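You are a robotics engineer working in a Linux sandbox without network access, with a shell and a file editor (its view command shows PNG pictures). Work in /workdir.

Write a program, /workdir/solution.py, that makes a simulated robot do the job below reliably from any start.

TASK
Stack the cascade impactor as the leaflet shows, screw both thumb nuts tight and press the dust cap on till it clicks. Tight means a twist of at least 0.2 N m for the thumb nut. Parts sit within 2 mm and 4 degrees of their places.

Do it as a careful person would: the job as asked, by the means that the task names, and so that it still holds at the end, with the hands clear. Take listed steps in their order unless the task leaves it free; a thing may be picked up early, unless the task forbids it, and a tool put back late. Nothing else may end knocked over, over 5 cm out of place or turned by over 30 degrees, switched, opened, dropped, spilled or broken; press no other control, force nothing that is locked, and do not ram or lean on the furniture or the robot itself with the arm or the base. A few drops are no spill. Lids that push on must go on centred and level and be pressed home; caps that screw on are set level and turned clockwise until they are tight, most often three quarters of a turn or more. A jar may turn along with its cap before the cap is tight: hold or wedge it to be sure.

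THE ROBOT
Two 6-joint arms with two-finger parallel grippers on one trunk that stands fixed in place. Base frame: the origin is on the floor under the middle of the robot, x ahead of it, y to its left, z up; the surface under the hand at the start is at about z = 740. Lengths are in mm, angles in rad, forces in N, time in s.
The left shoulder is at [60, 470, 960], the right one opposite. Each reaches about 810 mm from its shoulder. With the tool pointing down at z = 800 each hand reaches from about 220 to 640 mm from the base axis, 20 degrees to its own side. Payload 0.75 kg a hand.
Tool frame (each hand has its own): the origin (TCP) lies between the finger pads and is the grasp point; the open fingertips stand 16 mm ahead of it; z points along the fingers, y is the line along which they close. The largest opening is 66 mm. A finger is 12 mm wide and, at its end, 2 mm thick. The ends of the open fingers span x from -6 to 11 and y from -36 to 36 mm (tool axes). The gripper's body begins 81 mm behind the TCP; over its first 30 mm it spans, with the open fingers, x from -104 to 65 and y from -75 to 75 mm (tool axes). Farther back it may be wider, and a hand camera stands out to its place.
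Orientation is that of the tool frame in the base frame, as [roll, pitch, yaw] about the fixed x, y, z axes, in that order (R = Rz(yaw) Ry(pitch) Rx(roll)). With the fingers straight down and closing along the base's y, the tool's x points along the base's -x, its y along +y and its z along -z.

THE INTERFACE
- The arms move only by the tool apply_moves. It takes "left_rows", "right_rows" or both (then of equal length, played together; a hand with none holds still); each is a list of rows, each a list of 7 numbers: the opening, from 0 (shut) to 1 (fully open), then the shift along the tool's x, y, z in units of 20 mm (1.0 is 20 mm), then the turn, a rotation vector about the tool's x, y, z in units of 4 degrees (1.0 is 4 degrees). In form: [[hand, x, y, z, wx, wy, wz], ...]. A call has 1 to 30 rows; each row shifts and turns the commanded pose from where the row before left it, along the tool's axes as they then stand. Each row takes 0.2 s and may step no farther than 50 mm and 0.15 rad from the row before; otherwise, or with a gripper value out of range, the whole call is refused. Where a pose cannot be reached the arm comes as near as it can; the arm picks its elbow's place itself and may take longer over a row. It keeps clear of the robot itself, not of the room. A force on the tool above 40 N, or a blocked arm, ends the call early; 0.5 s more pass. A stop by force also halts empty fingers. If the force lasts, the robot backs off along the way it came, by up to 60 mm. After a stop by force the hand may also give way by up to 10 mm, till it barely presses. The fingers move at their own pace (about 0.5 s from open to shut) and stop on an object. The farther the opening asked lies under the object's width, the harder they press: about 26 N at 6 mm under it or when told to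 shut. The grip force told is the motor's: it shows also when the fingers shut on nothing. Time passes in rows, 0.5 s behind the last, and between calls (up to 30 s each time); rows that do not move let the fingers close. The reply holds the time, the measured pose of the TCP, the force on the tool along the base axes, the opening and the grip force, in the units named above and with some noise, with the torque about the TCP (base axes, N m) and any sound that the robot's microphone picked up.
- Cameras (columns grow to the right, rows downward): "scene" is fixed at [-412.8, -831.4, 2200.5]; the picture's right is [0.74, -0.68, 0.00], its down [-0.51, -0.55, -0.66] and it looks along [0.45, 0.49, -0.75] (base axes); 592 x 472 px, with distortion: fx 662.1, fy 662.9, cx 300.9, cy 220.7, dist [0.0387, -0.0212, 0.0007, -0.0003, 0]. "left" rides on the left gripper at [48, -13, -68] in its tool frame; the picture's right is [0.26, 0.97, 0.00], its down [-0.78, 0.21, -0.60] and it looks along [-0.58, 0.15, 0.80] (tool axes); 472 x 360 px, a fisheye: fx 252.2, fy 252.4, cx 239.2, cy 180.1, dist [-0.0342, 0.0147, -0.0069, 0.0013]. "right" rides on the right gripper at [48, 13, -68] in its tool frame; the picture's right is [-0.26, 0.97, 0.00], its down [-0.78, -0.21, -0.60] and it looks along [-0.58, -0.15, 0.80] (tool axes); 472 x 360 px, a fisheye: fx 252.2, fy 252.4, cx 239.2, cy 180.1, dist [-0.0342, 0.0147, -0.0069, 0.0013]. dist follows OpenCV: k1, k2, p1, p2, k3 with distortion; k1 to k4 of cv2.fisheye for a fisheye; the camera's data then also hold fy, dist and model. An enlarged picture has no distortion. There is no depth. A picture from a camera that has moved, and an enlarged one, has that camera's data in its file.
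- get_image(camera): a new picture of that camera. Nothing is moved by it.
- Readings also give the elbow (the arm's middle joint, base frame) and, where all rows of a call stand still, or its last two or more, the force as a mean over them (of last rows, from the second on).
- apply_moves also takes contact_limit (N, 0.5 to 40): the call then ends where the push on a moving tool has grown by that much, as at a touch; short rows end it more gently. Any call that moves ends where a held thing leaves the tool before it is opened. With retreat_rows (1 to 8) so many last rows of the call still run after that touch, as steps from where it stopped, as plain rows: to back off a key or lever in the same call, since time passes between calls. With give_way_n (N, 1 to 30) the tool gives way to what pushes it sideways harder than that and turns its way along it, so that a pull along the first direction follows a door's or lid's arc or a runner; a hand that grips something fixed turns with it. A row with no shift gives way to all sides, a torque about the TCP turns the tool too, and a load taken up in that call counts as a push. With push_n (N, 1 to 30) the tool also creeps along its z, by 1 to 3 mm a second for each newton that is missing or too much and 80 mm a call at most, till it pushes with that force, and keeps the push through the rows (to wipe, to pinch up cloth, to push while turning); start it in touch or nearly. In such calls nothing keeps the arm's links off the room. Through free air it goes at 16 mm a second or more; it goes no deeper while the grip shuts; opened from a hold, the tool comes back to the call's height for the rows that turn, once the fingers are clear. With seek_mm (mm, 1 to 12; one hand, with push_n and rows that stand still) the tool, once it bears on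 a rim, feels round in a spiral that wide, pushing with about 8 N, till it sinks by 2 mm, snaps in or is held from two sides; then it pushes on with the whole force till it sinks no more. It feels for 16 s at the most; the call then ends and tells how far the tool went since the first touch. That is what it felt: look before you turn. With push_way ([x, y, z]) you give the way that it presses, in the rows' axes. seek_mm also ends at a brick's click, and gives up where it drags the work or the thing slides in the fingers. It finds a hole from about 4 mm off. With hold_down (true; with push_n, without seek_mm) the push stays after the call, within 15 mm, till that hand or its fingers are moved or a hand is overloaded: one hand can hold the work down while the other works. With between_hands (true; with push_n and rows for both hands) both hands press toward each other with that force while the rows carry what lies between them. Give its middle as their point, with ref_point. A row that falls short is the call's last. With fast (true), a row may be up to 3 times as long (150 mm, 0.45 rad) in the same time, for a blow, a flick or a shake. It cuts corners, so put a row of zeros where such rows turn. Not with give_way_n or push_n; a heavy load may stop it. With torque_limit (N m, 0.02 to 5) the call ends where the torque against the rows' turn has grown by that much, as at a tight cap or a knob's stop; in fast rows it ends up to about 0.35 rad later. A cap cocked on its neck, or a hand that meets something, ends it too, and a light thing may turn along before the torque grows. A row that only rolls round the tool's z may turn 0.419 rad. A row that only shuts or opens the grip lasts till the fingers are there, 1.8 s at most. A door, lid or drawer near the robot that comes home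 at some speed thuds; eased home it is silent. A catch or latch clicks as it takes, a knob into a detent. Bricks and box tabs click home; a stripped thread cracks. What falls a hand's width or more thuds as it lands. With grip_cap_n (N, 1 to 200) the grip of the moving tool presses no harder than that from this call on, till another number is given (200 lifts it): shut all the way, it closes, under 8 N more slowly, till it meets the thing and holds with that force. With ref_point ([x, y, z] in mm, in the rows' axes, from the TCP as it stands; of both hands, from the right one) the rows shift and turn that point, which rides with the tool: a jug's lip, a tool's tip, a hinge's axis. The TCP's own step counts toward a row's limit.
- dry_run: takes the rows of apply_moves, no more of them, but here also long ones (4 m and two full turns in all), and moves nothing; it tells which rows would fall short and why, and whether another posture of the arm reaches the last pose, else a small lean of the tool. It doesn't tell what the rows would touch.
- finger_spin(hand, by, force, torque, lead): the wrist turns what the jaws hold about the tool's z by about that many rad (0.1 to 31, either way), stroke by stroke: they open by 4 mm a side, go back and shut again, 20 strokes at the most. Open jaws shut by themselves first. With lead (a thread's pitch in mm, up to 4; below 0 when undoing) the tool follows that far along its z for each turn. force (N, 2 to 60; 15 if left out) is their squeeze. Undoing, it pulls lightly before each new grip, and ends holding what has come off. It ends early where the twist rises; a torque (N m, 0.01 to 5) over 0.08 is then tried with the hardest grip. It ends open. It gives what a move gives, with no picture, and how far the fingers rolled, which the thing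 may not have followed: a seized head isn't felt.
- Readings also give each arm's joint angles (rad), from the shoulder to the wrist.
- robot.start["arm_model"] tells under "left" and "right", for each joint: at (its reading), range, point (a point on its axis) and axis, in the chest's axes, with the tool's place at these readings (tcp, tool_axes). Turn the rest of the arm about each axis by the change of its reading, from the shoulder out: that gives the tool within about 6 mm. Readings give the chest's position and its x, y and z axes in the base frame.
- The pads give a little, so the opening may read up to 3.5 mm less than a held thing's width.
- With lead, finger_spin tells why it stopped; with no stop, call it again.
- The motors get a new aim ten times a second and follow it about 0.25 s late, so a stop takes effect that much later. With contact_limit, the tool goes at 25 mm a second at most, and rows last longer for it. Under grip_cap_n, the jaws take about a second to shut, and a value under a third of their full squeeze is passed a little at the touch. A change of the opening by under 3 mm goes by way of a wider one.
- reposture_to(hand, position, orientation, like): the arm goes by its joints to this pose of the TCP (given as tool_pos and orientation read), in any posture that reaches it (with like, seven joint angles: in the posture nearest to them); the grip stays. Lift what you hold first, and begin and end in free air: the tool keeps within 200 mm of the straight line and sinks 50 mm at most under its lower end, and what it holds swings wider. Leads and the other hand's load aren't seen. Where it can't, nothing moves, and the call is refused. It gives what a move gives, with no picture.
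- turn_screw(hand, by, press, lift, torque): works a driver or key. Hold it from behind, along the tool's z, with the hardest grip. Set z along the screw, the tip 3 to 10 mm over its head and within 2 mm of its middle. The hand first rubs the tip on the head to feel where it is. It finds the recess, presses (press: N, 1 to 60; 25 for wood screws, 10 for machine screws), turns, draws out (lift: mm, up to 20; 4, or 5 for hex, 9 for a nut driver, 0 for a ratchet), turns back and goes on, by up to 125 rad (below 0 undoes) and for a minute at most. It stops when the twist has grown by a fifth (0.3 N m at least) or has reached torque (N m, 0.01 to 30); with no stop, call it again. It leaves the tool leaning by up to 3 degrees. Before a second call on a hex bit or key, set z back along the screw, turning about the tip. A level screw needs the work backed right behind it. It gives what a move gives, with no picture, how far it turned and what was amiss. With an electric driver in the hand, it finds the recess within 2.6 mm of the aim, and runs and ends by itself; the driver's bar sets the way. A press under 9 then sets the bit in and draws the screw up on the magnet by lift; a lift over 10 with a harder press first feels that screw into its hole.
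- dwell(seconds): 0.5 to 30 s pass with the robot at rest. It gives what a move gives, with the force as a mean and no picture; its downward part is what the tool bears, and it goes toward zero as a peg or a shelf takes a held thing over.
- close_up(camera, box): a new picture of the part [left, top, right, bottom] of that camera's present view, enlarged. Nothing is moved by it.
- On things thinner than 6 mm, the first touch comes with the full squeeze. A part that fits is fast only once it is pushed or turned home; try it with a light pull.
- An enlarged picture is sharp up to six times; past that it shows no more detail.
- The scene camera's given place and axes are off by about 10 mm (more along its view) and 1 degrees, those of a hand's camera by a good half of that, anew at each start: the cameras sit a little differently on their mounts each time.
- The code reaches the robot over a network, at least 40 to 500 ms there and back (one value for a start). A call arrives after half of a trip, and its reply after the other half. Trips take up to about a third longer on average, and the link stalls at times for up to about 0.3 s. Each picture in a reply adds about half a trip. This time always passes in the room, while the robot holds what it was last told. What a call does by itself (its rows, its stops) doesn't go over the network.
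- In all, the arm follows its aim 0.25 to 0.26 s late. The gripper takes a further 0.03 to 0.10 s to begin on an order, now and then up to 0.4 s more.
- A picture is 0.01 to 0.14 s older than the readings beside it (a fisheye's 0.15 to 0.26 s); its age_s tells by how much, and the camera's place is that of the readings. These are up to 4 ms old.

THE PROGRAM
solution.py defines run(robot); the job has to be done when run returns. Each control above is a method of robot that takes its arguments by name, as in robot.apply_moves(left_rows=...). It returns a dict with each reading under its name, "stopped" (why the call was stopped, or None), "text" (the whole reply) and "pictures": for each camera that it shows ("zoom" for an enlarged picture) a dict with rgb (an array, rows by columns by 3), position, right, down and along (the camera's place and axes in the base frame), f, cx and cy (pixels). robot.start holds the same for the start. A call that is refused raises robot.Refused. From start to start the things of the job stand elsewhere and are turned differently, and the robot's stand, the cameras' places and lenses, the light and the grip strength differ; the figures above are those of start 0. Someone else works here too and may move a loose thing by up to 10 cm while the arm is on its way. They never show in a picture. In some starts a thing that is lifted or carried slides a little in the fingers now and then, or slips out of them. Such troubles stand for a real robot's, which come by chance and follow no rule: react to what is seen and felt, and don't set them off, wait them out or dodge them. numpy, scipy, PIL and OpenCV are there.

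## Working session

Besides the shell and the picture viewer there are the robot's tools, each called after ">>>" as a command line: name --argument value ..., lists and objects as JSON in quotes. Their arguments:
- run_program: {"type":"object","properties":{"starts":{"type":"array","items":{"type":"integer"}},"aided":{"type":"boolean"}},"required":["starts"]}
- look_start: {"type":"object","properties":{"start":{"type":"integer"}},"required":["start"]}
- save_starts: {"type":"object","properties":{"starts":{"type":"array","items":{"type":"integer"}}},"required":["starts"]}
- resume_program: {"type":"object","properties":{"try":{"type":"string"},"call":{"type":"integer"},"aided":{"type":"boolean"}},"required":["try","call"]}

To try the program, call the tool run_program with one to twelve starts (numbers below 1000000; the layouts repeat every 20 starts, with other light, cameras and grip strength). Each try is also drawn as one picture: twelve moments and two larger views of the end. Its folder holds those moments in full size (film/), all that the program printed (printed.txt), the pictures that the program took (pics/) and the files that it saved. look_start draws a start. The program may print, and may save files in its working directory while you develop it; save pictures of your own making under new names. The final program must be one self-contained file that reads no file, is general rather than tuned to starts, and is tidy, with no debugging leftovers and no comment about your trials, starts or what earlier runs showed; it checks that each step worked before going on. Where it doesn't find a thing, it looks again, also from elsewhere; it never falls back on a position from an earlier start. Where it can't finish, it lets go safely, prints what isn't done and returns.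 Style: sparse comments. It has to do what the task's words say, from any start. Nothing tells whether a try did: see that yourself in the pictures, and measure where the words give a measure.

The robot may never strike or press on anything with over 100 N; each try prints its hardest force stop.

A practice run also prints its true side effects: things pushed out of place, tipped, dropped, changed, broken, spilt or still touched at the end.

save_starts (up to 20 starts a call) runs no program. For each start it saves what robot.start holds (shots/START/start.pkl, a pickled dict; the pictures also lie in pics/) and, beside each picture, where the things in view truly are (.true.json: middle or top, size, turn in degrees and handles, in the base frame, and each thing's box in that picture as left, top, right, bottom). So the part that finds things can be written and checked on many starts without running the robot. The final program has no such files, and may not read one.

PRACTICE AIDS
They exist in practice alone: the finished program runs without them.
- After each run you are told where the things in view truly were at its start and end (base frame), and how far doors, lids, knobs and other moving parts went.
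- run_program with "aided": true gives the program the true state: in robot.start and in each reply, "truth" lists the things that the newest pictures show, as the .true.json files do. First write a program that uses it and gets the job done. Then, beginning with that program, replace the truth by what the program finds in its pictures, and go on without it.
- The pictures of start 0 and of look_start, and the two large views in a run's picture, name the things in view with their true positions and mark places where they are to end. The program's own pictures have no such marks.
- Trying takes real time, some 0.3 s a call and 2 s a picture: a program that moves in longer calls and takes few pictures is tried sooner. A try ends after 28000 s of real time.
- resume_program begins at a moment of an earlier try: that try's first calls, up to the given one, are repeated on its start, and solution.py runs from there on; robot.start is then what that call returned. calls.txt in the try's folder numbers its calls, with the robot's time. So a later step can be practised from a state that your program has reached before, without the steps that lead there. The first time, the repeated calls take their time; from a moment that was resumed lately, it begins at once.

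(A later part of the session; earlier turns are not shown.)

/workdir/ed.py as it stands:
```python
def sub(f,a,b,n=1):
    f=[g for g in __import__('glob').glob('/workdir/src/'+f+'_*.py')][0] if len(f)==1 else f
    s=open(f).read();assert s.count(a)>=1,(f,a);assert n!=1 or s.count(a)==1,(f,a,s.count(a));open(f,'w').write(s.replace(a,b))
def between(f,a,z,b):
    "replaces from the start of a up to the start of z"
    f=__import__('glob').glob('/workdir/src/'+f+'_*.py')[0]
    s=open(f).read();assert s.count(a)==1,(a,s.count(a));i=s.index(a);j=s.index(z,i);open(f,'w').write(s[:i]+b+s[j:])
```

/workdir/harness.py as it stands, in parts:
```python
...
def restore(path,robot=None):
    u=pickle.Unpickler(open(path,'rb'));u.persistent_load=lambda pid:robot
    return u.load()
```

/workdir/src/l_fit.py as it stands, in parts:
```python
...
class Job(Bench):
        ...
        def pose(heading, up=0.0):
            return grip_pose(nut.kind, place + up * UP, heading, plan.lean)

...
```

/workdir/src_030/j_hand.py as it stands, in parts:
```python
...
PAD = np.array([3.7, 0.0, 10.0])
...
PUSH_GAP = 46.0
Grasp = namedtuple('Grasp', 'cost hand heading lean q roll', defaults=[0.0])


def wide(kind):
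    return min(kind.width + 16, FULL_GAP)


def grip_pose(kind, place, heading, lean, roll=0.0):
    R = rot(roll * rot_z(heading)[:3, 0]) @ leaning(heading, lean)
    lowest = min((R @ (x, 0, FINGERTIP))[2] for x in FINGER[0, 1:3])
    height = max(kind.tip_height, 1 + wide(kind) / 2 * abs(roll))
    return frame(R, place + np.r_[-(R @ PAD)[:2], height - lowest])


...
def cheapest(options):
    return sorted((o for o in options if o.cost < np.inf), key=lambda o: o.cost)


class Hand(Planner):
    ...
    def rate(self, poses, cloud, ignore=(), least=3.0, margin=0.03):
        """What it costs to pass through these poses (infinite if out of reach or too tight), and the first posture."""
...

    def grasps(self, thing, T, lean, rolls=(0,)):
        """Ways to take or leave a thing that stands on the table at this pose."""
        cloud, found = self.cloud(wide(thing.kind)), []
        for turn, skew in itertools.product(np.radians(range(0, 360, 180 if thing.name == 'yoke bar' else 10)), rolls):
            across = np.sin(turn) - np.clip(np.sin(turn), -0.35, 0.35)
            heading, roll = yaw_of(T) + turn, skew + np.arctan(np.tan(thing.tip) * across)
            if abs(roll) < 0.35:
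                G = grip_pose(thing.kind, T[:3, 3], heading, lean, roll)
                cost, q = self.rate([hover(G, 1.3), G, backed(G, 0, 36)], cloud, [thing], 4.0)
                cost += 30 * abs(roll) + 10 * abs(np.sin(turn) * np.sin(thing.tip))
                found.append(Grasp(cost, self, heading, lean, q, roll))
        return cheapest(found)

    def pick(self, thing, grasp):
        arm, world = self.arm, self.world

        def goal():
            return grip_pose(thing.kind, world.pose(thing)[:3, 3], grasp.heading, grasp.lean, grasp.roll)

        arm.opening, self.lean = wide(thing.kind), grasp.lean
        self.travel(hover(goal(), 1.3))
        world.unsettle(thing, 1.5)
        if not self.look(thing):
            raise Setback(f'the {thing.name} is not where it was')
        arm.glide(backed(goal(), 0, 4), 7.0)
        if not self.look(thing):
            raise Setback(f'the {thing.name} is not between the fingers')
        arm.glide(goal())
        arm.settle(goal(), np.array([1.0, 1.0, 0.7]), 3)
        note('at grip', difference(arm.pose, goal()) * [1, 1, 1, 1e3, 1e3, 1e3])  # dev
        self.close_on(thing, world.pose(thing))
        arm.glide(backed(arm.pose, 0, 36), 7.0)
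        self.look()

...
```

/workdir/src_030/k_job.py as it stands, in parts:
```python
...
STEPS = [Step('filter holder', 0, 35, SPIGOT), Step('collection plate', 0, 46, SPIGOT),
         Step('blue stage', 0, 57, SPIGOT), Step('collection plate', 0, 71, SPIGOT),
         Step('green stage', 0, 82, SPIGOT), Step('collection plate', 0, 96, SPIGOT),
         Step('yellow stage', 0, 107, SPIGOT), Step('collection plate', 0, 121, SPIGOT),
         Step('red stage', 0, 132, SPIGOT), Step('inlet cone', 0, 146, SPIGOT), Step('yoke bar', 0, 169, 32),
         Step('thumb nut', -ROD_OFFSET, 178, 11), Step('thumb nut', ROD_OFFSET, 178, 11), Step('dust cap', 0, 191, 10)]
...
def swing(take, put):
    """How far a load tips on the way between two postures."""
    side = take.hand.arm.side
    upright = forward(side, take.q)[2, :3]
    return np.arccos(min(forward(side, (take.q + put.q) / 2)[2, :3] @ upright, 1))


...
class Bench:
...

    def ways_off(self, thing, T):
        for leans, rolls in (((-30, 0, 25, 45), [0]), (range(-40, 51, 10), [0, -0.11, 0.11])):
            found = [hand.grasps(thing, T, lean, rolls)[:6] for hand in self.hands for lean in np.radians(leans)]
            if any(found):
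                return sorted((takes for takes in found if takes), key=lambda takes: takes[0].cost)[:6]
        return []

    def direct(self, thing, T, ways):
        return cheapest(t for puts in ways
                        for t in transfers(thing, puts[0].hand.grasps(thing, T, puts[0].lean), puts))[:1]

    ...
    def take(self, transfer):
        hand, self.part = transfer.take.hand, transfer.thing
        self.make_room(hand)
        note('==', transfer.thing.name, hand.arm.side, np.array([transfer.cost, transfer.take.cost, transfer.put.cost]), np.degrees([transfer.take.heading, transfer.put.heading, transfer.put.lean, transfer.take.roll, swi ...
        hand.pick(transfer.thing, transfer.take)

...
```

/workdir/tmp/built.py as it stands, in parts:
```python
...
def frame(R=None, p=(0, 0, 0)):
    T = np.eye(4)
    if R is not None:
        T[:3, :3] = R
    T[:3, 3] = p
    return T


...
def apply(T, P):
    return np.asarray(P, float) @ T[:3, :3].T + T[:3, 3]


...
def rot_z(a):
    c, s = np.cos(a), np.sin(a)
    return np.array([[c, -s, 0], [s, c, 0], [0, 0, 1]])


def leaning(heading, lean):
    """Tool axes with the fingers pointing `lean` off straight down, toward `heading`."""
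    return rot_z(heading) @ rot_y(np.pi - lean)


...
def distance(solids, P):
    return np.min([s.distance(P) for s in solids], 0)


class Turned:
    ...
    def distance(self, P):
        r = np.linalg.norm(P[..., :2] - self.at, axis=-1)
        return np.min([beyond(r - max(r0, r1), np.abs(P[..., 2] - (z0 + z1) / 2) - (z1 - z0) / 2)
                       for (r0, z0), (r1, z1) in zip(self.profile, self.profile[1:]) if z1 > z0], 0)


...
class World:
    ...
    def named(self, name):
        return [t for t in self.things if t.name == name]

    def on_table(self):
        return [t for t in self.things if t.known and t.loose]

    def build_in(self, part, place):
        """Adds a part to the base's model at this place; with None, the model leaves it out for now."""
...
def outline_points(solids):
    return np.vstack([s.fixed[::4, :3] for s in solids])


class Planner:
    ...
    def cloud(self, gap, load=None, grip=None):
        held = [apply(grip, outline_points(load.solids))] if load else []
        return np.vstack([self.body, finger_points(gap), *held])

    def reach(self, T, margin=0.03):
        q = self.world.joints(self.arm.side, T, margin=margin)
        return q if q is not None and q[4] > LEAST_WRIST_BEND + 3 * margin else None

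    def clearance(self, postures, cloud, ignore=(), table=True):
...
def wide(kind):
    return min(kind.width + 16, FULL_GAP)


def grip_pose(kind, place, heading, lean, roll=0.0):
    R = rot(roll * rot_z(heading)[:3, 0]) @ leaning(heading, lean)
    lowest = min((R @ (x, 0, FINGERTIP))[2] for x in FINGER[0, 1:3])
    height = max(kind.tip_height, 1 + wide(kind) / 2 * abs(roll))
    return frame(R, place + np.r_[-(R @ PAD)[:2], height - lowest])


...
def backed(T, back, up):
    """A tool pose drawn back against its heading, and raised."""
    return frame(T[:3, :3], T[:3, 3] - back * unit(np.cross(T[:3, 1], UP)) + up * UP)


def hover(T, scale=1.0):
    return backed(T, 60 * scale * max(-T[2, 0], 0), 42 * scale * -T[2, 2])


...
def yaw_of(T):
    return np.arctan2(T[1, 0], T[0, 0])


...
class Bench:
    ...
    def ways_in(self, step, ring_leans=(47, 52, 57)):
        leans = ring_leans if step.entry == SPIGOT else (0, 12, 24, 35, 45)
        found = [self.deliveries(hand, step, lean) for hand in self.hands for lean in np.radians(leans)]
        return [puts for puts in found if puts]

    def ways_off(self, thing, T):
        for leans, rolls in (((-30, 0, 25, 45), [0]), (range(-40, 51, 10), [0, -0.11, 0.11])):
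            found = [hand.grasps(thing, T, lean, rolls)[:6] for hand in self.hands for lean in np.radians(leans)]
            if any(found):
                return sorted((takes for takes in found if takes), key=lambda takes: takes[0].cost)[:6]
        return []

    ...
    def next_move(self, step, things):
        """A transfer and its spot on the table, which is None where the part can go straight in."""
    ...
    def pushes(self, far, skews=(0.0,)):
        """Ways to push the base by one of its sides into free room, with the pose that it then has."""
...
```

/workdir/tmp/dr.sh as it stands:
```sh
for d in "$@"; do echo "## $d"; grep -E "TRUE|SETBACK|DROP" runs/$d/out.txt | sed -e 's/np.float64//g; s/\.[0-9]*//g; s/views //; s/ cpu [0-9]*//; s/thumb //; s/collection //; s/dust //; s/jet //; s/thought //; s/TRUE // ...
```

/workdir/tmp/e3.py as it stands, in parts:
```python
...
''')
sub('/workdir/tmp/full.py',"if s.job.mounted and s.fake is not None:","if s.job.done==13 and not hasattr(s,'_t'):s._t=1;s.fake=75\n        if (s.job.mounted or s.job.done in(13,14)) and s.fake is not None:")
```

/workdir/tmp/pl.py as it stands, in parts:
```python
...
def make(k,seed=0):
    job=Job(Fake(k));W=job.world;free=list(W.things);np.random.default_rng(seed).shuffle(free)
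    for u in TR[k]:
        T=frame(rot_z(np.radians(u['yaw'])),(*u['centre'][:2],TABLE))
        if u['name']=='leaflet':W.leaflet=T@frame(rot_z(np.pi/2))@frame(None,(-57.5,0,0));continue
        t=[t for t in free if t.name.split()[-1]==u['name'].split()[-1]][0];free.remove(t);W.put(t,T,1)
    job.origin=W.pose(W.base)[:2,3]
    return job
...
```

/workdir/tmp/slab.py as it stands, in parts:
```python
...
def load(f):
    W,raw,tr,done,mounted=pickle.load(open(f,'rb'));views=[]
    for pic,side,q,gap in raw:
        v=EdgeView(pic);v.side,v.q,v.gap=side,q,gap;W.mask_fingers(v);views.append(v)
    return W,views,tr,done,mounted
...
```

```bash
cd /workdir && export OMP_NUM_THREADS=1 && cat > tmp/y7.py <<'EOF'
import sys,glob;sys.path[:0]=['/workdir/src','/workdir']
from harness import *
from l_fit import *
np.set_printoptions(precision=1,suppress=True,linewidth=200)
job=restore(glob.glob('runs/030_start3007/state_10_*')[0]);world=job.world;base=world.base
for t in world.things:print(t.name,t.loose,t.built_in,world.pose(t)[:3,3],np.degrees(yaw_of(world.pose(t))).round())
print('leaflet',world.leaflet[:3,3])
step=STEPS[10];y=world.named('yoke bar')[0]
ways=job.ways_in(step)
print('ways_in',[(p[0].hand.arm.side,round(np.degrees(p[0].lean)),[(round(np.degrees(g.heading)),round(g.cost,1)) for g in p]) for p in ways])
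off=job.ways_off(y,world.pose(y))
print('ways_off',[(p[0].hand.arm.side,round(np.degrees(p[0].lean)),[(round(np.degrees(g.heading)),round(g.cost,1)) for g in p]) for p in off])
T=world.pose(y)
for hand in job.hands:
  for lean in range(-50,61,10):
    o=[]
    for turn in (0,np.pi):
      h=yaw_of(T)+turn
      G=grip_pose(y.kind,T[:3,3],h,np.radians(lean))
      ps=[hover(G,1.3),G,backed(G,0,36)]
      qs=[hand.reach(P) for P in ps]
      o.append((round(np.degrees(h)),['X' if q is None else round(hand.clearance([q],hand.cloud(wide(y.kind)),[y],False),1) for q in qs]))
    print(hand.arm.side,lean,o)
print([(p.hand.arm.side,round(np.degrees(p.heading)),far) for far in (45,90) for p,a in job.pushes(far)])
EOF
python tmp/y7.py | sed 's/np.float64//g'
```

```text
red stage False True [445.2 -81.8 740. ] -126.0
blue stage False True [420.2 295.6 740. ] -5.0
yellow stage False True [414.8 211.7 740. ] 4.0
filter holder False True [ 468.2 -190.6  740. ] 0.0
green stage False True [ 413.6 -282.3  740. ] 1.0
yoke bar True False [248.   95.4 740. ] 88.0
dust cap True False [370.5 -74.2 740. ] -1.0
base True False [419.   74.7 740. ] -7.0
inlet cone False True [362.1 278.4 740. ] -130.0
collection plate False True [447.5 -50.  740. ] 3.0
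collection plate False True [340.1 215.2 740. ] -155.0
collection plate False True [447.7 400.4 740. ] 1.0
collection plate False True [344.7 421.8 740. ] -2.0
thumb nut True False [ 341.3 -182.5  740. ] 3.0
thumb nut True False [ 274.5 -227.1  740. ] 4.0
leaflet [508. 102. 740.]
ways_in [('left', 0, [(-7, (2.4)), (173, (2.9))]), ('left', 12, [(-7, (2.7))]), ('left', 24, [(-7, (3.8))]), ('left', 35, [(-7, (5.2))]), ('left', 45, [(-7, (6.8))])]
ways_off []
left -50 [(88, [(-3.8), (-4.2), (-3.8)]), (268, [(-9.1), (-9.3), (-8.8)])]
left -40 [(88, [(-2.7), (-4.6), (-3.6)]), (268, [(-2.7), (-9.0), (-8.3)])]
left -30 [(88, [(14.0), 'X', 'X']), (268, [(14.0), (-8.3), (2.7)])]
left -20 [(88, [(23.3), 'X', (12.0)]), (268, [(20.0), (-7.7), (12.0)])]
left -10 [(88, [(24.9), (-6.0), (19.0)]), (268, [(22.6), (-7.2), (19.0)])]
left 0 [(88, [(25.0), (-6.5), (20.5)]), (268, [(24.8), (-6.7), (20.3)])]
left 10 [(88, [(22.8), (-7.0), (19.4)]), (268, [(25.5), (-6.3), (20.3)])]
left 20 [(88, [(19.9), (-7.5), (14.5)]), (268, [(24.4), 'X', (14.5)])]
left 30 [(88, [(17.2), (-8.1), (6.4)]), (268, [(17.7), 'X', 'X'])]
left 40 [(88, [(2.1), (-8.8), (-3.8)]), (268, [(2.1), (-4.8), (-3.8)])]
left 50 [(88, ['X', (-9.2), (-8.6)]), (268, [(-1.7), (-4.4), (-3.7)])]
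left 60 [(88, ['X', 'X', 'X']), (268, ['X', 'X', (-3.6)])]
right -50 [(88, ['X', 'X', 'X']), (268, [(-9.1), (-9.3), (-8.8)])]
right -40 [(88, ['X', 'X', 'X']), (268, [(-2.7), (-9.0), (-8.3)])]
right -30 [(88, ['X', 'X', 'X']), (268, [(14.0), (-8.3), (2.7)])]
right -20 [(88, ['X', 'X', 'X']), (268, [(20.0), (-7.7), (12.0)])]
right -10 [(88, ['X', 'X', 'X']), (268, [(22.6), (-7.2), (19.0)])]
right 0 [(88, ['X', 'X', 'X']), (268, [(24.8), 'X', (20.3)])]
right 10 [(88, [(22.8), (-7.0), (19.4)]), (268, ['X', 'X', 'X'])]
right 20 [(88, [(19.9), (-7.5), (14.5)]), (268, ['X', 'X', 'X'])]
right 30 [(88, [(17.2), (-8.1), (6.4)]), (268, ['X', 'X', 'X'])]
right 40 [(88, [(2.1), 'X', (-3.8)]), (268, ['X', 'X', 'X'])]
right 50 [(88, [(-10.4), (-9.2), (-8.6)]), (268, ['X', 'X', 'X'])]
right 60 [(88, [(-11.8), (-9.5), (-9.5)]), (268, ['X', 'X', 'X'])]
[('right', 83, 45), ('left', 263, 45), ('left', 263, 90)]
```

View /workdir/runs/030_start3007/film.png

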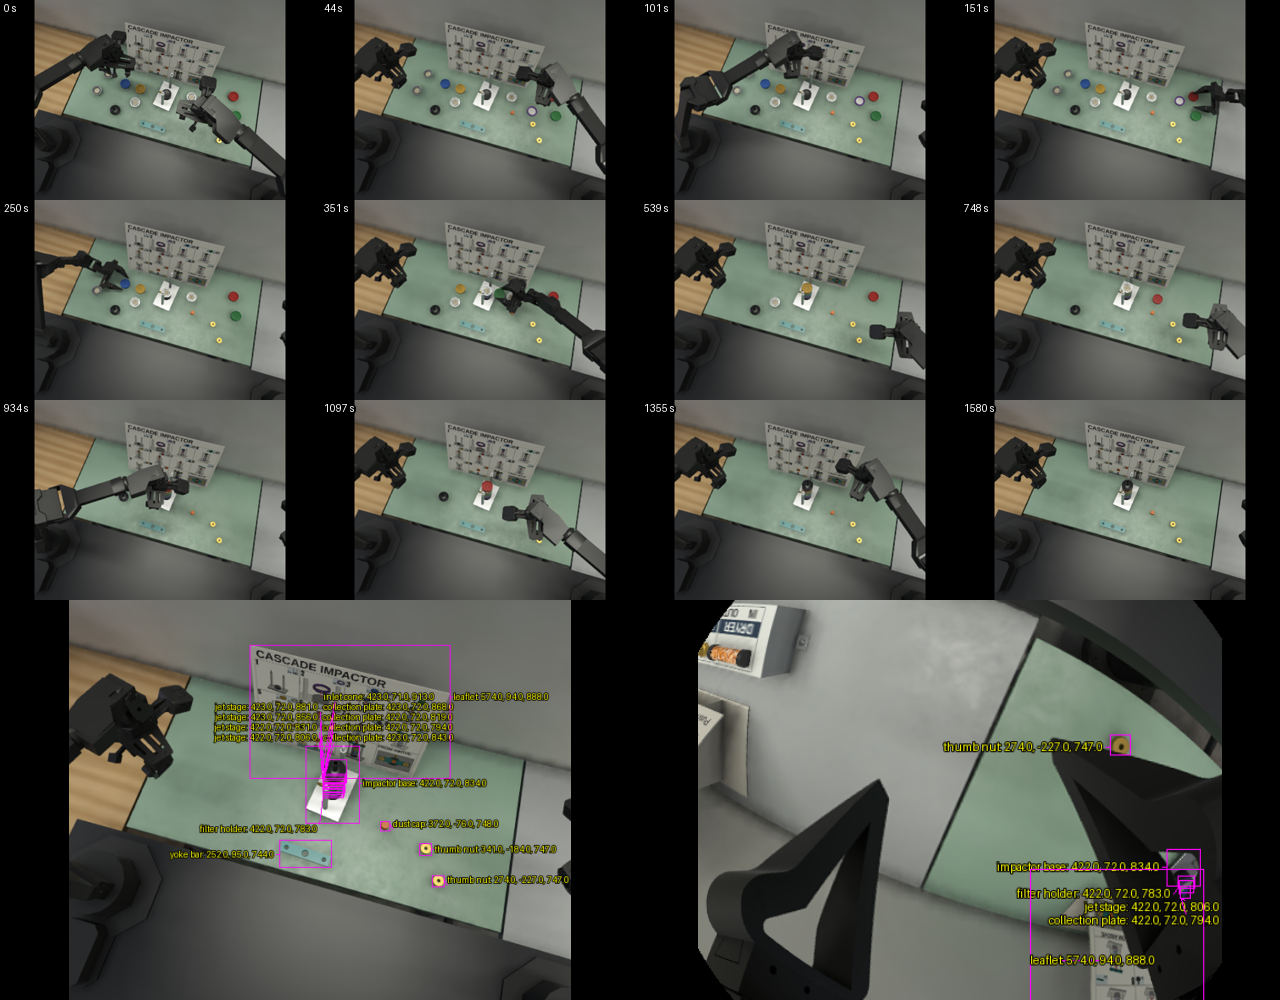

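```bash
cd /workdir; cat tmp/pl.py | head -40; python - <<'EOF'
import json,glob
for k in sorted(int(d.split('/')[-1]) for d in glob.glob('/workdir/shots/*') if d.split('/')[-1].isdigit()):
    fs=glob.glob(f'/workdir/shots/{k}/pics/*scene*.true.json')+glob.glob(f'/workdir/shots/{k}/*scene*.true.json')
    if not fs:continue
    j=json.load(open(fs[0]));th=j if isinstance(j,list) else j.get('things',j)
    print(k,[(t['name'],t.get('centre'),t.get('turn',t.get('yaw'))) for t in th if t['name'] in('yoke bar','impactor base')],min((t['centre'][0],t['name']) for t in th if 'centre' in t))
EOF
```

```text
# offline planning test on true layouts
import sys,time;sys.path.insert(0,'/workdir')
from dev import *
from l_fit import *
class Fake:
    def __init__(s,k):s.start=pickle.load(open(f'/workdir/shots/{k}/start.pkl','rb'))
def make(k,seed=0):
    job=Job(Fake(k));W=job.world;free=list(W.things);np.random.default_rng(seed).shuffle(free)
    for u in TR[k]:
        T=frame(rot_z(np.radians(u['yaw'])),(*u['centre'][:2],TABLE))
        if u['name']=='leaflet':W.leaflet=T@frame(rot_z(np.pi/2))@frame(None,(-57.5,0,0));continue
        t=[t for t in free if t.name.split()[-1]==u['name'].split()[-1]][0];free.remove(t);W.put(t,T,1)
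    job.origin=W.pose(W.base)[:2,3]
    return job
if __name__=='__main__':
  for k in map(int,sys.argv[1:]):
    job=make(k);W=job.world;out=[];t0=time.time()
    for step in STEPS:
        ways=job.ways_in(step);things=[t for t in W.named(step.name) if t in W.on_table()]
        if not things:out.append('none');continue
        plans=cheapest(t for thing in things for t in job.direct(thing,W.pose(thing),ways));tag=''
        for thing in things if ways else []:
            r=job.relay(thing,ways,plans[0].cost-4 if plans else np.inf)
            if r:
                tag=f'[{r[0].take.hand.arm.side[0]}{r[0].cost:.0f}]';W.put(thing,r[1],1);plans=job.direct(thing,W.pose(thing),job.ways_in(step));break
        if plans:
            p=plans[0];out.append(f'{tag}{p.take.hand.arm.side[0].upper()}{np.degrees(p.put.lean):.0f}:{p.cost:.0f}');t=p.thing
        else:out.append(f'FAIL{len(ways)}');t=things[0]
        t.loose=False
        if 'nut' in step.name:
            s=job.strokes(step);out.append(f'<{np.degrees(s.lean):.0f}/{np.degrees(np.ptp(s.heading)):.0f}>')
        W.build_in(t,(step.along,0,step.level))
    print(k,W.x[W.base.slot].round(0)[:2],' '.join(out),round(time.time()-t0),flush=True)
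0 [('impactor base', [441.0, 63.0, 834.0], -88.0), ('yoke bar', [410.0, -119.0, 744.0], -37.0)] (264.0, 'thumb nut')
1 [('impactor base', [396.0, -98.0, 834.0], -11.0), ('yoke bar', [259.0, -122.0, 744.0], 94.0)] (250.0, 'filter holder')
2 [('impactor base', [378.0, 24.0, 834.0], -153.0), ('yoke bar', [234.0, 67.0, 744.0], 62.0)] (210.0, 'filter holder')
3 [('impactor base', [434.0, -97.0, 834.0], -90.0), ('yoke bar', [254.0, -51.0, 744.0], -85.0)] (254.0, 'yoke bar')
4 [('impactor base', [507.0, -69.0, 834.0], -89.0), ('yoke bar', [362.0, 15.0, 744.0], 69.0)] (362.0, 'yoke bar')
5 [('impactor base', [497.0, -2.0, 834.0], -99.0), ('yoke bar', [359.0, 72.0, 744.0], 27.0)] (317.0, 'jet stage')
6 [('impactor base', [506.0, 61.0, 834.0], 169.0), ('yoke bar', [391.0, 15.0, 744.0], -88.0)] (360.0, 'jet stage')
7 [('impactor base', [422.0, 72.0, 834.0], -9.0), ('yoke bar', [252.0, 95.0, 744.0], -93.0)] (252.0, 'yoke bar')
8 [('impactor base', [415.0, -28.0, 834.0], 101.0), ('yoke bar', [302.0, 2.0, 744.0], -106.0)] (253.0, 'thumb nut')
9 [('impactor base', [403.0, -23.0, 834.0], 99.0), ('yoke bar', [288.0, -85.0, 744.0], -122.0)] (281.0, 'collection plate')
10 [('impactor base', [460.0, -80.0, 834.0], -90.0), ('yoke bar', [326.0, -1.0, 744.0], 133.0)] (311.0, 'jet stage')
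11 [('impactor base', [393.0, -24.0, 834.0], -71.0), ('yoke bar', [263.0, 24.0, 744.0], 84.0)] (257.0, 'dust cap')
12 [('impactor base', [423.0, -27.0, 834.0], 175.0), ('yoke bar', [304.0, -204.0, 744.0], -64.0)] (285.0, 'dust cap')
13 [('impactor base', [410.0, 20.0, 834.0], -90.0), ('yoke bar', [292.0, 11.0, 744.0], -59.0)] (282.0, 'jet stage')
14 [('impactor base', [404.0, 26.0, 834.0], -56.0), ('yoke bar', [295.0, -80.0, 744.0], -90.0)] (241.0, 'thumb nut')
15 [('impactor base', [454.0, -31.0, 834.0], -74.0), ('yoke bar', [337.0, 51.0, 744.0], 92.0)] (311.0, 'jet stage')
16 [('impactor base', [423.0, -100.0, 834.0], 22.0), ('yoke bar', [354.0, 123.0, 744.0], 66.0)] (292.0, 'dust cap')
17 [('impactor base', [479.0, -62.0, 834.0], -92.0), ('yoke bar', [317.0, -84.0, 744.0], -90.0)] (313.0, 'collection plate')
18 [('impactor base', [517.0, 1.0, 834.0], -87.0), ('yoke bar', [394.0, 48.0, 744.0], -111.0)] (340.0, 'thumb nut')
19 [('impactor base', [434.0, -11.0, 834.0], -86.0), ('yoke bar', [319.0, 18.0, 744.0], -95.0)] (291.0, 'thumb nut')
```

```bash
cd /workdir && cat src/d_shapes.py | sed -n 1,196p
```

```text
from b_cam import *

SIGHT_STEPS = 0.6 * 1.3 ** np.arange(20)


def circle(x, y, z, r, weight=1.0):
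    a = np.linspace(0, 2 * np.pi, int(16 + 2.6 * r), endpoint=False)
    c, s, o = np.cos(a), np.sin(a), np.ones_like(a)
    return np.c_[x + r * c, y + r * s, z * o, -s, c, 0 * o, weight * o]


def segment(a, b, weight=1.0, spacing=2.5):
    a, b = np.array(a, float), np.array(b, float)
    n = int(max(2, np.linalg.norm(b - a) / spacing))
    t = (np.arange(n)[:, None] + 0.5) / n
    return np.c_[a + t * (b - a), np.tile(unit(b - a), (n, 1)), np.full(n, weight)]


def beyond(*excess):
    """Signed distance from a box, given by how far a point lies beyond each pair of its faces."""
    excess = np.array(excess)
    return np.linalg.norm(np.maximum(excess, 0), axis=0) + np.minimum(excess.max(0), 0)


def distance(solids, P):
    return np.min([s.distance(P) for s in solids], 0)


class Turned:
    """A solid of revolution: its profile (r, z) and the circles (r, z, weight) that show on it, or only from beneath."""

    def __init__(self, profile, circles, at=(0, 0), beneath=()):
        self.profile, self.at = np.array(profile, float), np.array(at, float)
        self.fixed = np.vstack([circle(*at, z, r, w) for r, z, w in circles])
        self.beneath = [circle(*at, z, r, w) for r, z, w in beneath]
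        size = (self.profile.max(0) * 10).astype(int) + 5
        self.section = np.zeros(size[::-1], np.uint8)
        cv2.fillPoly(self.section, [np.round(self.profile * 10).astype(np.int32) + [0, 2]], 1)
        self.section = cv2.erode(self.section, np.ones((3, 3), np.uint8)).astype(bool)

    def edges(self, eye):
        out = [self.fixed, *self.beneath] if unit(eye)[2] < -0.35 else [self.fixed]
        d = eye[:2] - self.at
        for (r0, z0), (r1, z1) in zip(self.profile, self.profile[1:]):
            if r0 == r1 and z1 - z0 > 2.5 and np.linalg.norm(d) > r0 + 1:
                for s in (-1, 1):
                    a = np.arctan2(d[1], d[0]) + s * np.arccos(r0 / np.linalg.norm(d))
                    x, y = self.at + r0 * np.array([np.cos(a), np.sin(a)])
                    out.append(segment((x, y, z0), (x, y, z1), spacing=max(1.0, (z1 - z0) / 30)))
        return np.vstack(out)

    def hides(self, P, D, reach):
        Q = P[:, :2] - self.at
        nearest = -(Q * D[:, :2]).sum(1) / np.maximum((D[:, :2] ** 2).sum(1), 1e-6)
        t = np.c_[np.tile(SIGHT_STEPS, (len(P), 1)), np.maximum(nearest, 0.6)]
        t = np.minimum(t, reach[:, None])
        r = np.hypot(Q[:, :1] + t * D[:, :1], Q[:, 1:] + t * D[:, 1:2])
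        rows = np.clip(np.round((P[:, 2:] + t * D[:, 2:]) * 10).astype(int) + 2, 0, len(self.section) - 1)
        return self.section[rows, np.minimum(np.round(r * 10).astype(int), self.section.shape[1] - 1)].any(1)

    def distance(self, P):
        r = np.linalg.norm(P[..., :2] - self.at, axis=-1)
        return np.min([beyond(r - max(r0, r1), np.abs(P[..., 2] - (z0 + z1) / 2) - (z1 - z0) / 2)
                       for (r0, z0), (r1, z1) in zip(self.profile, self.profile[1:]) if z1 > z0], 0)


class Slab:
    """A flat bar on z = 0 with holes (x, r) along its middle."""

    def __init__(self, length, width, height, holes=()):
        self.half, self.height, self.holes = np.array([length, width]) / 2, height, holes
        corners = [self.half * s for s in ((1, 1), (-1, 1), (-1, -1), (1, -1))]
        out = []
        for a, b in zip(corners, corners[1:] + corners[:1]):
            out += [segment((*a, height), (*b, height)), segment((*a, 0), (*b, 0), 0.4),
                    segment((*a, 0), (*a, height), 0.7)]
        out += [circle(x, 0, height, r, 0.6) for x, r in holes]
        self.fixed = np.vstack(out)

    def edges(self, eye):
        return self.fixed

    def hides(self, P, D, reach):
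        X = P[:, None] + np.minimum(SIGHT_STEPS, reach[:, None])[..., None] * D[:, None]
        inside = np.all(np.abs(X[..., :2]) < self.half - 0.1, -1) & (X[..., 2] > 0.1) & (X[..., 2] < self.height - 0.1)
        for x, r in self.holes:
            inside &= np.hypot(X[..., 0] - x, X[..., 1]) > r + 0.1
        return inside.any(1)

    def distance(self, P):
        x, y, z = np.moveaxis(np.abs(P - [0, 0, self.height / 2]), -1, 0)
        return beyond(x - self.half[0], y - self.half[1], z - self.height / 2)


class Bar(Slab):
    """A slab that may be seen end-on from close by, so its edges count by how long they look."""

    def edges(self, eye):
        sight = self.fixed[:, :3] - eye
        length = np.linalg.norm(np.cross(sight, self.fixed[:, 3:6]), axis=1) / (sight * sight).sum(1)
        return np.c_[self.fixed[:, :6], self.fixed[:, 6] * length * np.linalg.norm(eye)]


class Placed:
    """Solids set at a pose within a larger assembly."""

    def __init__(self, solids, pose):
        self.solids, self.pose, self.back = solids, pose, inv(pose)
        self.fixed = np.vstack([apply(pose, s.fixed[:, :3]) for s in solids])

    def edges(self, eye):
        E = np.vstack([s.edges(apply(self.back, eye)) for s in self.solids])
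        return np.c_[apply(self.pose, E[:, :3]), E[:, 3:6] @ self.pose[:3, :3].T, E[:, 6]]

    def hides(self, P, D, reach):
        return np.any([s.hides(apply(self.back, P), D @ self.pose[:3, :3], reach) for s in self.solids], 0)

    def distance(self, P):
        return distance(self.solids, apply(self.back, P))


FINGERTIP = 15.6
# Sections of a finger: distance from the tip, x from and to, y from and to (beyond half the gap).
FINGER = np.array([[0, -1.2, 8.6, 0, 2], [14, -6.2, 11.5, 1.4, 8.2], [28, -11.2, 14.4, 2.8, 14.3],
                   [45, -17.2, 18, 4.5, 21.8], [52, -20.5, 21, 5, 25], [58, -24, 26, 5.3, 27],
                   [68, -29, 29.5, 6.3, 28.5], [76, -27, 27, 7, 29], [90, -21, 21, 7, 29]])


class Fingers:
    """Both fingers in the tool's frame."""

    def __init__(self, gap):
        self.half = max(gap, 0) / 2

    def corner(self, section, x, y, side):
        row = FINGER[section]
        return row[1 + x], side * (self.half + row[3 + y]), FINGERTIP - row[0]

    def sections(self, side):
        return np.array([[self.corner(k, x, y, side) for x in (0, 1) for y in (0, 1)] for k in range(len(FINGER))])

    def edges(self, eye):
        lines = (((0, 1, 0), (0, 0, 0)), ((0, 0, 0), (3, 0, 0)), ((0, 1, 1), (2, 1, 1)))
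        return np.vstack([segment(self.corner(*a, side), self.corner(*b, side), spacing=1.0)
                          for side in (-1, 1) for a, b in lines])

    def hides(self, P, D, reach):
        return np.zeros(len(P), bool)


class SolidFingers(Fingers):
    def hides(self, P, D, reach):
        t = np.maximum(reach[:, None] - np.arange(15, 125, 3.0), 0)
        X = P[:, None] + t[..., None] * D[:, None]
        s, y = FINGERTIP - X[..., 2], np.abs(X[..., 1]) - self.half
        x0, x1, y0, y1 = (np.interp(s, FINGER[:, 0], FINGER[:, k]) for k in range(1, 5))
        return ((s > -1) & (X[..., 0] > x0 - 1) & (X[..., 0] < x1 + 1) & (y > y0 - 0.3) & (y < y1 + 1)).any(1)


def unhidden(solids, P, eye):
    reach = np.linalg.norm(eye - P, axis=1)
    D = (eye - P) / reach[:, None]
    return ~np.any([s.hides(P, D, reach) for s in solids], 0)


def ring(h, marks=()):
    return [Turned([*UNDERSIDE, (24.5, SPIGOT), (25, SPIGOT + 0.5), (25, h - 0.5),
                    (24.5, h), (22.2, h), (21, h - 1.2), (21, h - 5.5), (0, h - 5.5)],
                   [(24.9, h - 0.4, 1), (24.9, SPIGOT + 0.4, 0.7), (22.2, h, 0.5), (21, h - 1.2, 0.5),
                    (21, h - 5.5, 0.3), (19.6, 0, 0.7), *[(r, h - 5.5, 1) for r in marks]], beneath=UNDER_CIRCLES)]


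SPIGOT, CUP_TOP, TUBE_TOP = 5.0, 40.0, 201.0
UNDERSIDE = [(0, 0), (19.5, 0), (20.5, 1), (20.5, SPIGOT)]
UNDER_CIRCLES = [(17, 0, 1.5), (20.6, SPIGOT - 0.1, 0.3)]
ROD_OFFSET, ROD_SHOULDER, ROD_TOP = 48.0, 169.0, 189.0
RODS = [Turned([(0, 14), (6.5, 14), (6.5, ROD_SHOULDER), (3.9, ROD_SHOULDER), (3.9, ROD_TOP - 1), (3, ROD_TOP),
                (0, ROD_TOP)], [(6.5, 14, 1), (6.5, ROD_SHOULDER, 1), (3.3, ROD_TOP, 1)], (s * ROD_OFFSET, 0))
        for s in (-1, 1)]
SLAB = Slab(139.8, 89.8, 13.6)
SHAPES = {
    'filter': ring(16, [18]),
    'plate': ring(16, [13.5]),
    'stage': ring(19),
    'cone': [Turned([*UNDERSIDE, (25, SPIGOT), (25, 14.2), (19, 17.5), (13, 20.7), (7, 24), (7, 54), (6, 55), (0, 55)],
                    [(25, SPIGOT, 0.7), (25, 14.2, 1), (6.7, 54.3, 1)], beneath=UNDER_CIRCLES)],
    'nut': [Turned([(4.3, 0), (7.9, 0), (7.9, 5.8), (13.4, 5.8), (13.4, 14.2), (12.6, 15), (4.3, 15)],
                   [(12.8, 14.96, 1), (4.3, 15, 1.5), (13.4, 6.1, 0.7), (8, 5.7, 0.5), (7.9, 0, 1), (4.8, 0, 2.5)])],
    'cap': [Turned([(0, 11), (7.2, 11), (7.2, 0), (10, 0), (10, 13.8), (8.8, 15), (0, 15)],
                   [(7.1, 10.9, 1), (7.4, 0, 1), (10, 0, 1), (9.8, 14.2, 0.7), (9.2, 15.1, 0.4)])],
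    'yoke': [Bar(124, 26, 9, [(-ROD_OFFSET, 5.5), (0, 8.7), (ROD_OFFSET, 5.5)])],
    'base': [SLAB,
             Turned([(0, 13), (25, 13), (25, CUP_TOP - 0.5), (24.5, CUP_TOP), (22.2, CUP_TOP), (21, CUP_TOP - 1.2),
                     (21, CUP_TOP - 5.5), (0, CUP_TOP - 5.5)],
                    [(25, 14, 1), (24.9, CUP_TOP - 0.4, 1), (21.3, CUP_TOP - 1, 0.3)]), *RODS],
}
```

```bash
cd /workdir && export OMP_NUM_THREADS=1 && grep -n "roll" src/*.py | grep -v "np.roll" && python - <<'EOF'
from ed import *
sub('j',"Grasp = namedtuple('Grasp', 'cost hand heading lean q roll', defaults=[0.0])",
"""# In a tight place a hand may roll, or stand aside so that one finger sweeps the part toward the other.
Grasp = namedtuple('Grasp', 'cost hand heading lean q roll aside', defaults=[0.0, 0.0])""")
sub('j',"""def wide(kind):
    return min(kind.width + 16, FULL_GAP)
""","""def wide(kind, aside=0.0):
    return min(kind.width + 16 + 2 * abs(aside), FULL_GAP)
""")
sub('j',"""def grip_pose(kind, place, heading, lean, roll=0.0):
    R = rot(roll * rot_z(heading)[:3, 0]) @ leaning(heading, lean)
    lowest = min((R @ (x, 0, FINGERTIP))[2] for x in FINGER[0, 1:3])
    height = max(kind.tip_height, 1 + wide(kind) / 2 * abs(roll))
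    return frame(R, place + np.r_[-(R @ PAD)[:2], height - lowest])
""","""def grip_pose(kind, place, heading, lean, roll=0.0, aside=0.0):
    R = rot(roll * rot_z(heading)[:3, 0]) @ leaning(heading, lean)
    lowest = min((R @ (x, 0, FINGERTIP))[2] for x in FINGER[0, 1:3])
    height = max(kind.tip_height, 1 + wide(kind, aside) / 2 * abs(roll))
    return frame(R, place + np.r_[(aside * R[:, 1] - R @ PAD)[:2], height - lowest])
""")
between('j',"    def grasps(self, thing, T, lean, rolls=(0,)):","    def pick(self, thing, grasp):",'''    def grasps(self, thing, T, lean, rolls=(0,), asides=(0,)):
        """Ways to take or leave a thing that stands on the table at this pose."""
        clouds, found = {aside: self.cloud(wide(thing.kind, aside)) for aside in asides}, []
        turns = np.radians(range(0, 360, 180 if thing.name == 'yoke bar' else 10))
        for turn, skew, aside in itertools.product(turns, rolls, clouds):
            across = np.sin(turn) - np.clip(np.sin(turn), -0.35, 0.35)
            heading, roll = yaw_of(T) + turn, skew + np.arctan(np.tan(thing.tip) * across)
            if abs(roll) < 0.35:
                G = grip_pose(thing.kind, T[:3, 3], heading, lean, roll, aside)
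                cost, q = self.rate([hover(G, 1.3), G, backed(G, 0, 36)], clouds[aside], [thing], 4.0)
                cost += 30 * abs(roll) + 10 * abs(np.sin(turn) * np.sin(thing.tip))
                found.append(Grasp(cost, self, heading, lean, q, roll, aside))
        return cheapest(found)

''')
sub('j',"grasp.heading, grasp.lean, grasp.roll)\n","grasp.heading, grasp.lean, grasp.roll, grasp.aside)\n")
sub('j',"arm.opening, self.lean = wide(thing.kind), grasp.lean","arm.opening, self.lean = wide(thing.kind, grasp.aside), grasp.lean")
between('k',"    def ways_off(self, thing, T):","    def direct(",'''    def ways_off(self, thing, T):
        spare, many, rolls = (FULL_GAP - wide(thing.kind)) / 2, range(-40, 51, 10), (0, -0.11, 0.11)
        for leans, *skews in (((-30, 0, 25, 45),), (many, rolls), (many, rolls, (-spare, spare))):
            found = [hand.grasps(thing, T, lean, *skews)[:6] for hand in self.hands for lean in np.radians(leans)]
            if any(found):
                return sorted((takes for takes in found if takes), key=lambda takes: takes[0].cost)[:6]
        return []

''')
sub('k',"transfer.take.roll, swing(transfer.take, transfer.put)]))","transfer.take.roll, swing(transfer.take, transfer.put)]), transfer.take.aside)")
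EOF
grep -n -A16 "def grasps" src/j_hand.py | tail -6; grep -n -B1 -A10 "def ways_off" src/k_job.py; python tmp/y7.py | sed 's/np.float64//g' | grep ways_off; grep -n "^KINDS" -A14 src/*.py | cut -c1-170; grep -h "== yoke" runs/0[23]*/out.txt | awk '{print}' | cut -c1-120 | grep -v " 0\. *[0-9.]*\]" | head -30
```

```text
src/h_arm.py:129:        """Steps on from the last pose to this one and keeps pushing; only the wrist's roll is left to trail."""
src/j_hand.py:7:Grasp = namedtuple('Grasp', 'cost hand heading lean q roll', defaults=[0.0])
src/j_hand.py:14:def grip_pose(kind, place, heading, lean, roll=0.0):
src/j_hand.py:15:    R = rot(roll * rot_z(heading)[:3, 0]) @ leaning(heading, lean)
src/j_hand.py:17:    height = max(kind.tip_height, 1 + wide(kind) / 2 * abs(roll))
src/j_hand.py:109:    def grasps(self, thing, T, lean, rolls=(0,)):
src/j_hand.py:112:        for turn, skew in itertools.product(np.radians(range(0, 360, 180 if thing.name == 'yoke bar' else 10)), rolls):
src/j_hand.py:114:            heading, roll = yaw_of(T) + turn, skew + np.arctan(np.tan(thing.tip) * across)
src/j_hand.py:115:            if abs(roll) < 0.35:
src/j_hand.py:116:                G = grip_pose(thing.kind, T[:3, 3], heading, lean, roll)
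src/j_hand.py:118:                cost += 30 * abs(roll) + 10 * abs(np.sin(turn) * np.sin(thing.tip))
src/j_hand.py:119:                found.append(Grasp(cost, self, heading, lean, q, roll))
src/j_hand.py:126:            return grip_pose(thing.kind, world.pose(thing)[:3, 3], grasp.heading, grasp.lean, grasp.roll)
src/k_job.py:144:        for leans, rolls in (((-30, 0, 25, 45), [0]), (range(-40, 51, 10), [0, -0.11, 0.11])):
src/k_job.py:145:            found = [hand.grasps(thing, T, lean, rolls)[:6] for hand in self.hands for lean in np.radians(leans)]
src/k_job.py:244:        note('==', transfer.thing.name, hand.arm.side, np.array([transfer.cost, transfer.take.cost, transfer.put.cost]), np.degrees([transfer.take.heading, transfer.put.heading, transfer.put.lean, transfer.take.roll, swing(transfer.take, transfer.put)]))  # dev
121-                found.append(Grasp(cost, self, heading, lean, q, roll, aside))
122-        return cheapest(found)
123-
124-    def pick(self, thing, grasp):
125-        arm, world = self.arm, self.world
126-
142-
143:    def ways_off(self, thing, T):
144-        spare, many, rolls = (FULL_GAP - wide(thing.kind)) / 2, range(-40, 51, 10), (0, -0.11, 0.11)
145-        for leans, *skews in (((-30, 0, 25, 45),), (many, rolls), (many, rolls, (-spare, spare))):
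146-            found = [hand.grasps(thing, T, lean, *skews)[:6] for hand in self.hands for lean in np.radians(leans)]
147-            if any(found):
148-                return sorted((takes for takes in found if takes), key=lambda takes: takes[0].cost)[:6]
149-        return []
150-
151-    def direct(self, thing, T, ways):
152-        return cheapest(t for puts in ways
153-                        for t in transfers(thing, puts[0].hand.grasps(thing, T, puts[0].lean), puts))[:1]
ways_off [('left', 0, [(268, (1.0)), (88, (1.1)), (268, (3.6)), (88, (3.8))]), ('right', 10, [(88, (1.2)), (88, (4.0))]), ('left', -10, [(268, (1.3)), (88, (1.7)), (268, (3.6)), (88, (3.9))]), ('left', 10, [(88, (1.4)), (268, (1.5)), (268, (3.8)), (88, (3.8))]), ('right', -10, [(268, (1.5)), (268, (4.1))]), ('right', 20, [(88, (1.9)), (88, (3.6))])]
src/f_colour.py:102:KINDS = {
src/f_colour.py-103-    'red stage': stage('red'), 'blue stage': stage('blue'), 'yellow stage': stage('yellow'),
src/f_colour.py-104-    'filter holder': Kind(SHAPES['filter'], 1, [('purple', 19, 25, 0.5), ('mat', 34, 42, 0.35)], 25, 16, 50, 5.5),
src/f_colour.py-105-    'green stage': stage('green'),
src/f_colour.py-106-    'yoke bar': Kind(SHAPES['yoke'], 1, [('teal', 0, 13, 0.5)], 63, 9, 26, 2.0),
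src/f_colour.py-107-    'dust cap': Kind(SHAPES['cap'], 1, [('orange', 0, 8, 0.6), ('mat', 20, 27, 0.45)], 10, 15, 20, 4.0),
src/f_colour.py-108-    'base': Kind(SHAPES['base'], 1, None, 84, ROD_TOP, 0, 0),
src/f_colour.py-109-    'inlet cone': Kind(SHAPES['cone'], 1, [('black', 0, 23, 0.6), ('mat', 34, 42, 0.35)], 25, 55, 50, 5.0),
src/f_colour.py-110-    'collection plate': Kind(SHAPES['plate'], 4, [('beige', 0, 10, 0.5), ('grey black', 16, 24, 0.3),
src/f_colour.py-111-                                                  ('mat', 34, 42, 0.35)], 25, 16, 50, 5.5),
src/f_colour.py-112-    'thumb nut': Kind(SHAPES['nut'], 2, [('yellow beige', 6, 12, 0.5), ('mat', 21, 28, 0.5)], 13.5, 15, 27, 5.0),
src/f_colour.py-113-}
src/f_colour.py-114-LANDMARKS = ('red stage', 'blue stage', 'yellow stage', 'green stage', 'filter holder', 'yoke bar')
312 == yoke bar right [6.7 0.9 4.5] [84.1 93.7 24.   0.   2. ]
488 == yoke bar right [5.2 0.4 3.8] [66.3 21.6 24.   0.   1. ]
587 == yoke bar right [4.9 0.4 3.8] [133.1  89.2  24.    0.    1. ]
358 == yoke bar right [8.4 1.  5.7] [89.9 91.  35.   0.   4. ]
346 == yoke bar right [9.9 1.2 6.7] [90.2 80.8 45.   0.   6. ]
447 == yoke bar left [7.6 2.6 3.9] [  4.5 -11.4  24.    0.    2. ]
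285 == yoke bar right [4.8 0.3 3.8] [133.2  89.9  24.    0.    1. ]
330 == yoke bar right [6.6 0.9 4.3] [83.7 92.9 24.   0.   2. ]
326 == yoke bar right [4.8 0.4 3.8] [133.2  90.2  24.    0.    1. ]
```

```bash
cd /workdir && export OMP_NUM_THREADS=1 && cat > tmp/mc.py <<'EOF'
import sys;sys.path[:0]=['/workdir','/workdir/tmp']
from pl import *
import l_fit,j_hand,g_world,k_job
np.set_printoptions(precision=0,suppress=True)
t00=time.time();n=0;bad=0
for seed in range(int(sys.argv[1]),int(sys.argv[2])):
    if time.time()-t00>float(sys.argv[3]):break
    g=np.random.default_rng(seed);k=seed%20;job=make(k,seed);W=job.world
    W.x[:56]=g.normal(size=56)*np.tile(ARM_ERRORS,2)*.6
    d=g.normal(size=2)*3;W.leaflet[:2,3]+=d+g.normal(size=2)*3
    for t in W.things:W.x[t.slot][:2]+=d
    for h in job.hands:h.arm.q=h.arm.rest
    s=int(g.choice([10,10,10,11,12,13,g.integers(10),g.integers(10)]))
    for step in STEPS[:s]:
        t=[t for t in W.named(step.name) if t.loose][0];t.loose=False;W.build_in(t,(step.along,0,step.level))
    step=STEPS[s];things=[t for t in W.named(step.name) if t.loose];t=things[0];T=W.pose(t)
    back=W.leaflet[0,3]+57.5+57
    for _ in range(200):
        a=g.uniform(0,7);N=frame(None,g.uniform(30,100)*rot_z(a)[:,0])@T
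        P=apply(N,outline_points(t.solids))
        if P[:,0].min()>back-440+8 and P[:,0].max()<W.leaflet[0,3]-10 and all(distance(o.solids,apply(inv(W.pose(o)),P)).min()>12 for o in W.on_table() if o is not t):break
    W.put(t,N,1);start=N[:3,3],np.degrees(yaw_of(N)).round();log=[];t0=time.time()
    for _ in range(6):
        plan=job.next_move(step,[t])
        if plan is None:
            state=W.x.copy();ok=False
            for far in (45.,90.):
                for push,after in list(job.pushes(far)):
                    W.x[W.base.slot][:2]=after[:2,3]
                    ok=ok or bool(job.next_move(step,[t]))
                    W.x=state.copy()
            log.append('push' if ok else 'FAIL');break
        m,spot=plan;log.append(f'{m.take.hand.arm.side[0]}{m.cost:.0f}'+'R'*bool(m.take.roll)+'A'*bool(m.take.aside))
        if spot is None:break
        W.put(t,spot,1)
    else:log.append('LOOP')
    n+=1;bad+=log[-1] in('FAIL','LOOP')
    if log[-1] in('FAIL','LOOP','push') or any(c in ''.join(log) for c in 'RA'):print(seed,k,step.name,*start,'base',W.x[W.base.slot][:2],'leaf',W.leaflet[:2,3],log,'off',len(job.ways_off(t,W.pose(t))),'in',len(job.ways_in(step)),round(time.time()-t0),flush=True)
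print(n,bad)
EOF
(python tmp/mc.py 0 400 200 > tmp/mc1.txt 2>&1 & python tmp/mc.py 400 800 200 > tmp/mc2.txt 2>&1; wait); cat tmp/mc1.txt tmp/mc2.txt
```

```text
11 11 yoke bar [226.  21. 740.] 84.0 base [395. -22.] leaf [522. -27.] ['FAIL'] off 0 in 9 7
14 14 dust cap [496. -37. 740.] -164.0 base [405.  21.] leaf [524. -83.] ['FAIL'] off 0 in 9 31
41 1 yoke bar [ 286. -121.  740.] 94.0 base [391. -96.] leaf [521. -79.] ['push'] off 0 in 6 4
42 2 yoke bar [215.   5. 740.] 62.0 base [377.  28.] leaf [472.  27.] ['FAIL'] off 0 in 9 3
67 7 yoke bar [248. 151. 740.] -93.0 base [425.  73.] leaf [524.  98.] ['l7R', 'l4'] off 4 in 5 1
68 8 yoke bar [238.   2. 740.] -106.0 base [414. -23.] leaf [523.  27.] ['l8R', 'l6'] off 4 in 8 1
71 11 yoke bar [243.  -3. 740.] 84.0 base [390. -26.] leaf [527. -35.] ['l5RA', 'l6'] off 4 in 9 2
87 7 yoke bar [215.  79. 740.] -93.0 base [419.  69.] leaf [516.  92.] ['FAIL'] off 0 in 5 4
101 1 yoke bar [ 250. -196.  740.] 94.0 base [393. -96.] leaf [523. -80.] ['r9R', 'r3'] off 4 in 6 1
111 11 yoke bar [240.  44. 740.] 84.0 base [395. -25.] leaf [527. -34.] ['l5RA', 'l7'] off 4 in 9 2
121 1 yoke bar [ 230. -177.  740.] 94.0 base [395. -99.] leaf [521. -81.] ['FAIL'] off 0 in 6 5
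173 5
421 1 yoke bar [ 229. -134.  740.] 94.0 base [397. -98.] leaf [526. -79.] ['FAIL'] off 0 in 6 7
461 1 yoke bar [ 225. -121.  740.] 94.0 base [394. -95.] leaf [521. -80.] ['FAIL'] off 0 in 6 7
479 19 dust cap [551.  58. 740.] 3.0 base [434.  -7.] leaf [572.  21.] ['push'] off 0 in 8 26
481 1 yoke bar [234. -70. 740.] 94.0 base [395. -99.] leaf [526. -85.] ['FAIL'] off 0 in 6 9
482 2 yoke bar [225. 154. 740.] 62.0 base [382.  21.] leaf [481.  18.] ['l7R', 'l5'] off 3 in 9 1
494 14 yoke bar [ 255. -147.  740.] -90.0 base [400.  26.] leaf [519. -76.] ['l7R', 'l5'] off 4 in 4 1
523 3 yoke bar [ 252. -112.  740.] -85.0 base [ 437. -100.] leaf [529. -88.] ['r5R', 'r4'] off 2 in 5 1
181 3
```

```bash
cd /workdir && for f in runs/0[123]*/printed.txt; do case $f in *start[23]0??/*) continue;; esac; grep -H -m1 "not where it was\|not between" $f; done | sed 's/.*Setback: //' | sort | uniq -c; ls -d runs/0[123]* | wc -l; grep -l "yoke bar is not" runs/*/printed.txt
```

```text
      1 runs/017_start6/printed.txt:    raise Setback(f'the {thing.name} is not where it was')
      1 runs/019_start8/printed.txt:dust cap: the dust cap is not between the fingers
      1 runs/021_start2/printed.txt:green stage: the green stage is not where it was
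      1 runs/021_start3/printed.txt:collection plate: the collection plate is not between the fingers
      1 runs/021_start4/printed.txt:thumb nut: the base is not where it was
      1 runs/021_start6/printed.txt:blue stage: the blue stage is not where it was
      2 the base is not where it was
      3 the base is not where it was pushed
      2 the blue stage is not where it was
      5 the collection plate is not where it was
      1 the dust cap is not where it was
      4 the filter holder is not where it was
      2 the green stage is not where it was
      1 the inlet cone is not where it was
      3 the red stage is not where it was
      1 the thumb nut is not between the fingers
      4 the thumb nut is not where it was
      1 the yellow stage is not where it was
      1 the yoke bar is not where it was
93
runs/027_start45/printed.txt
runs/027_start53/printed.txt
```

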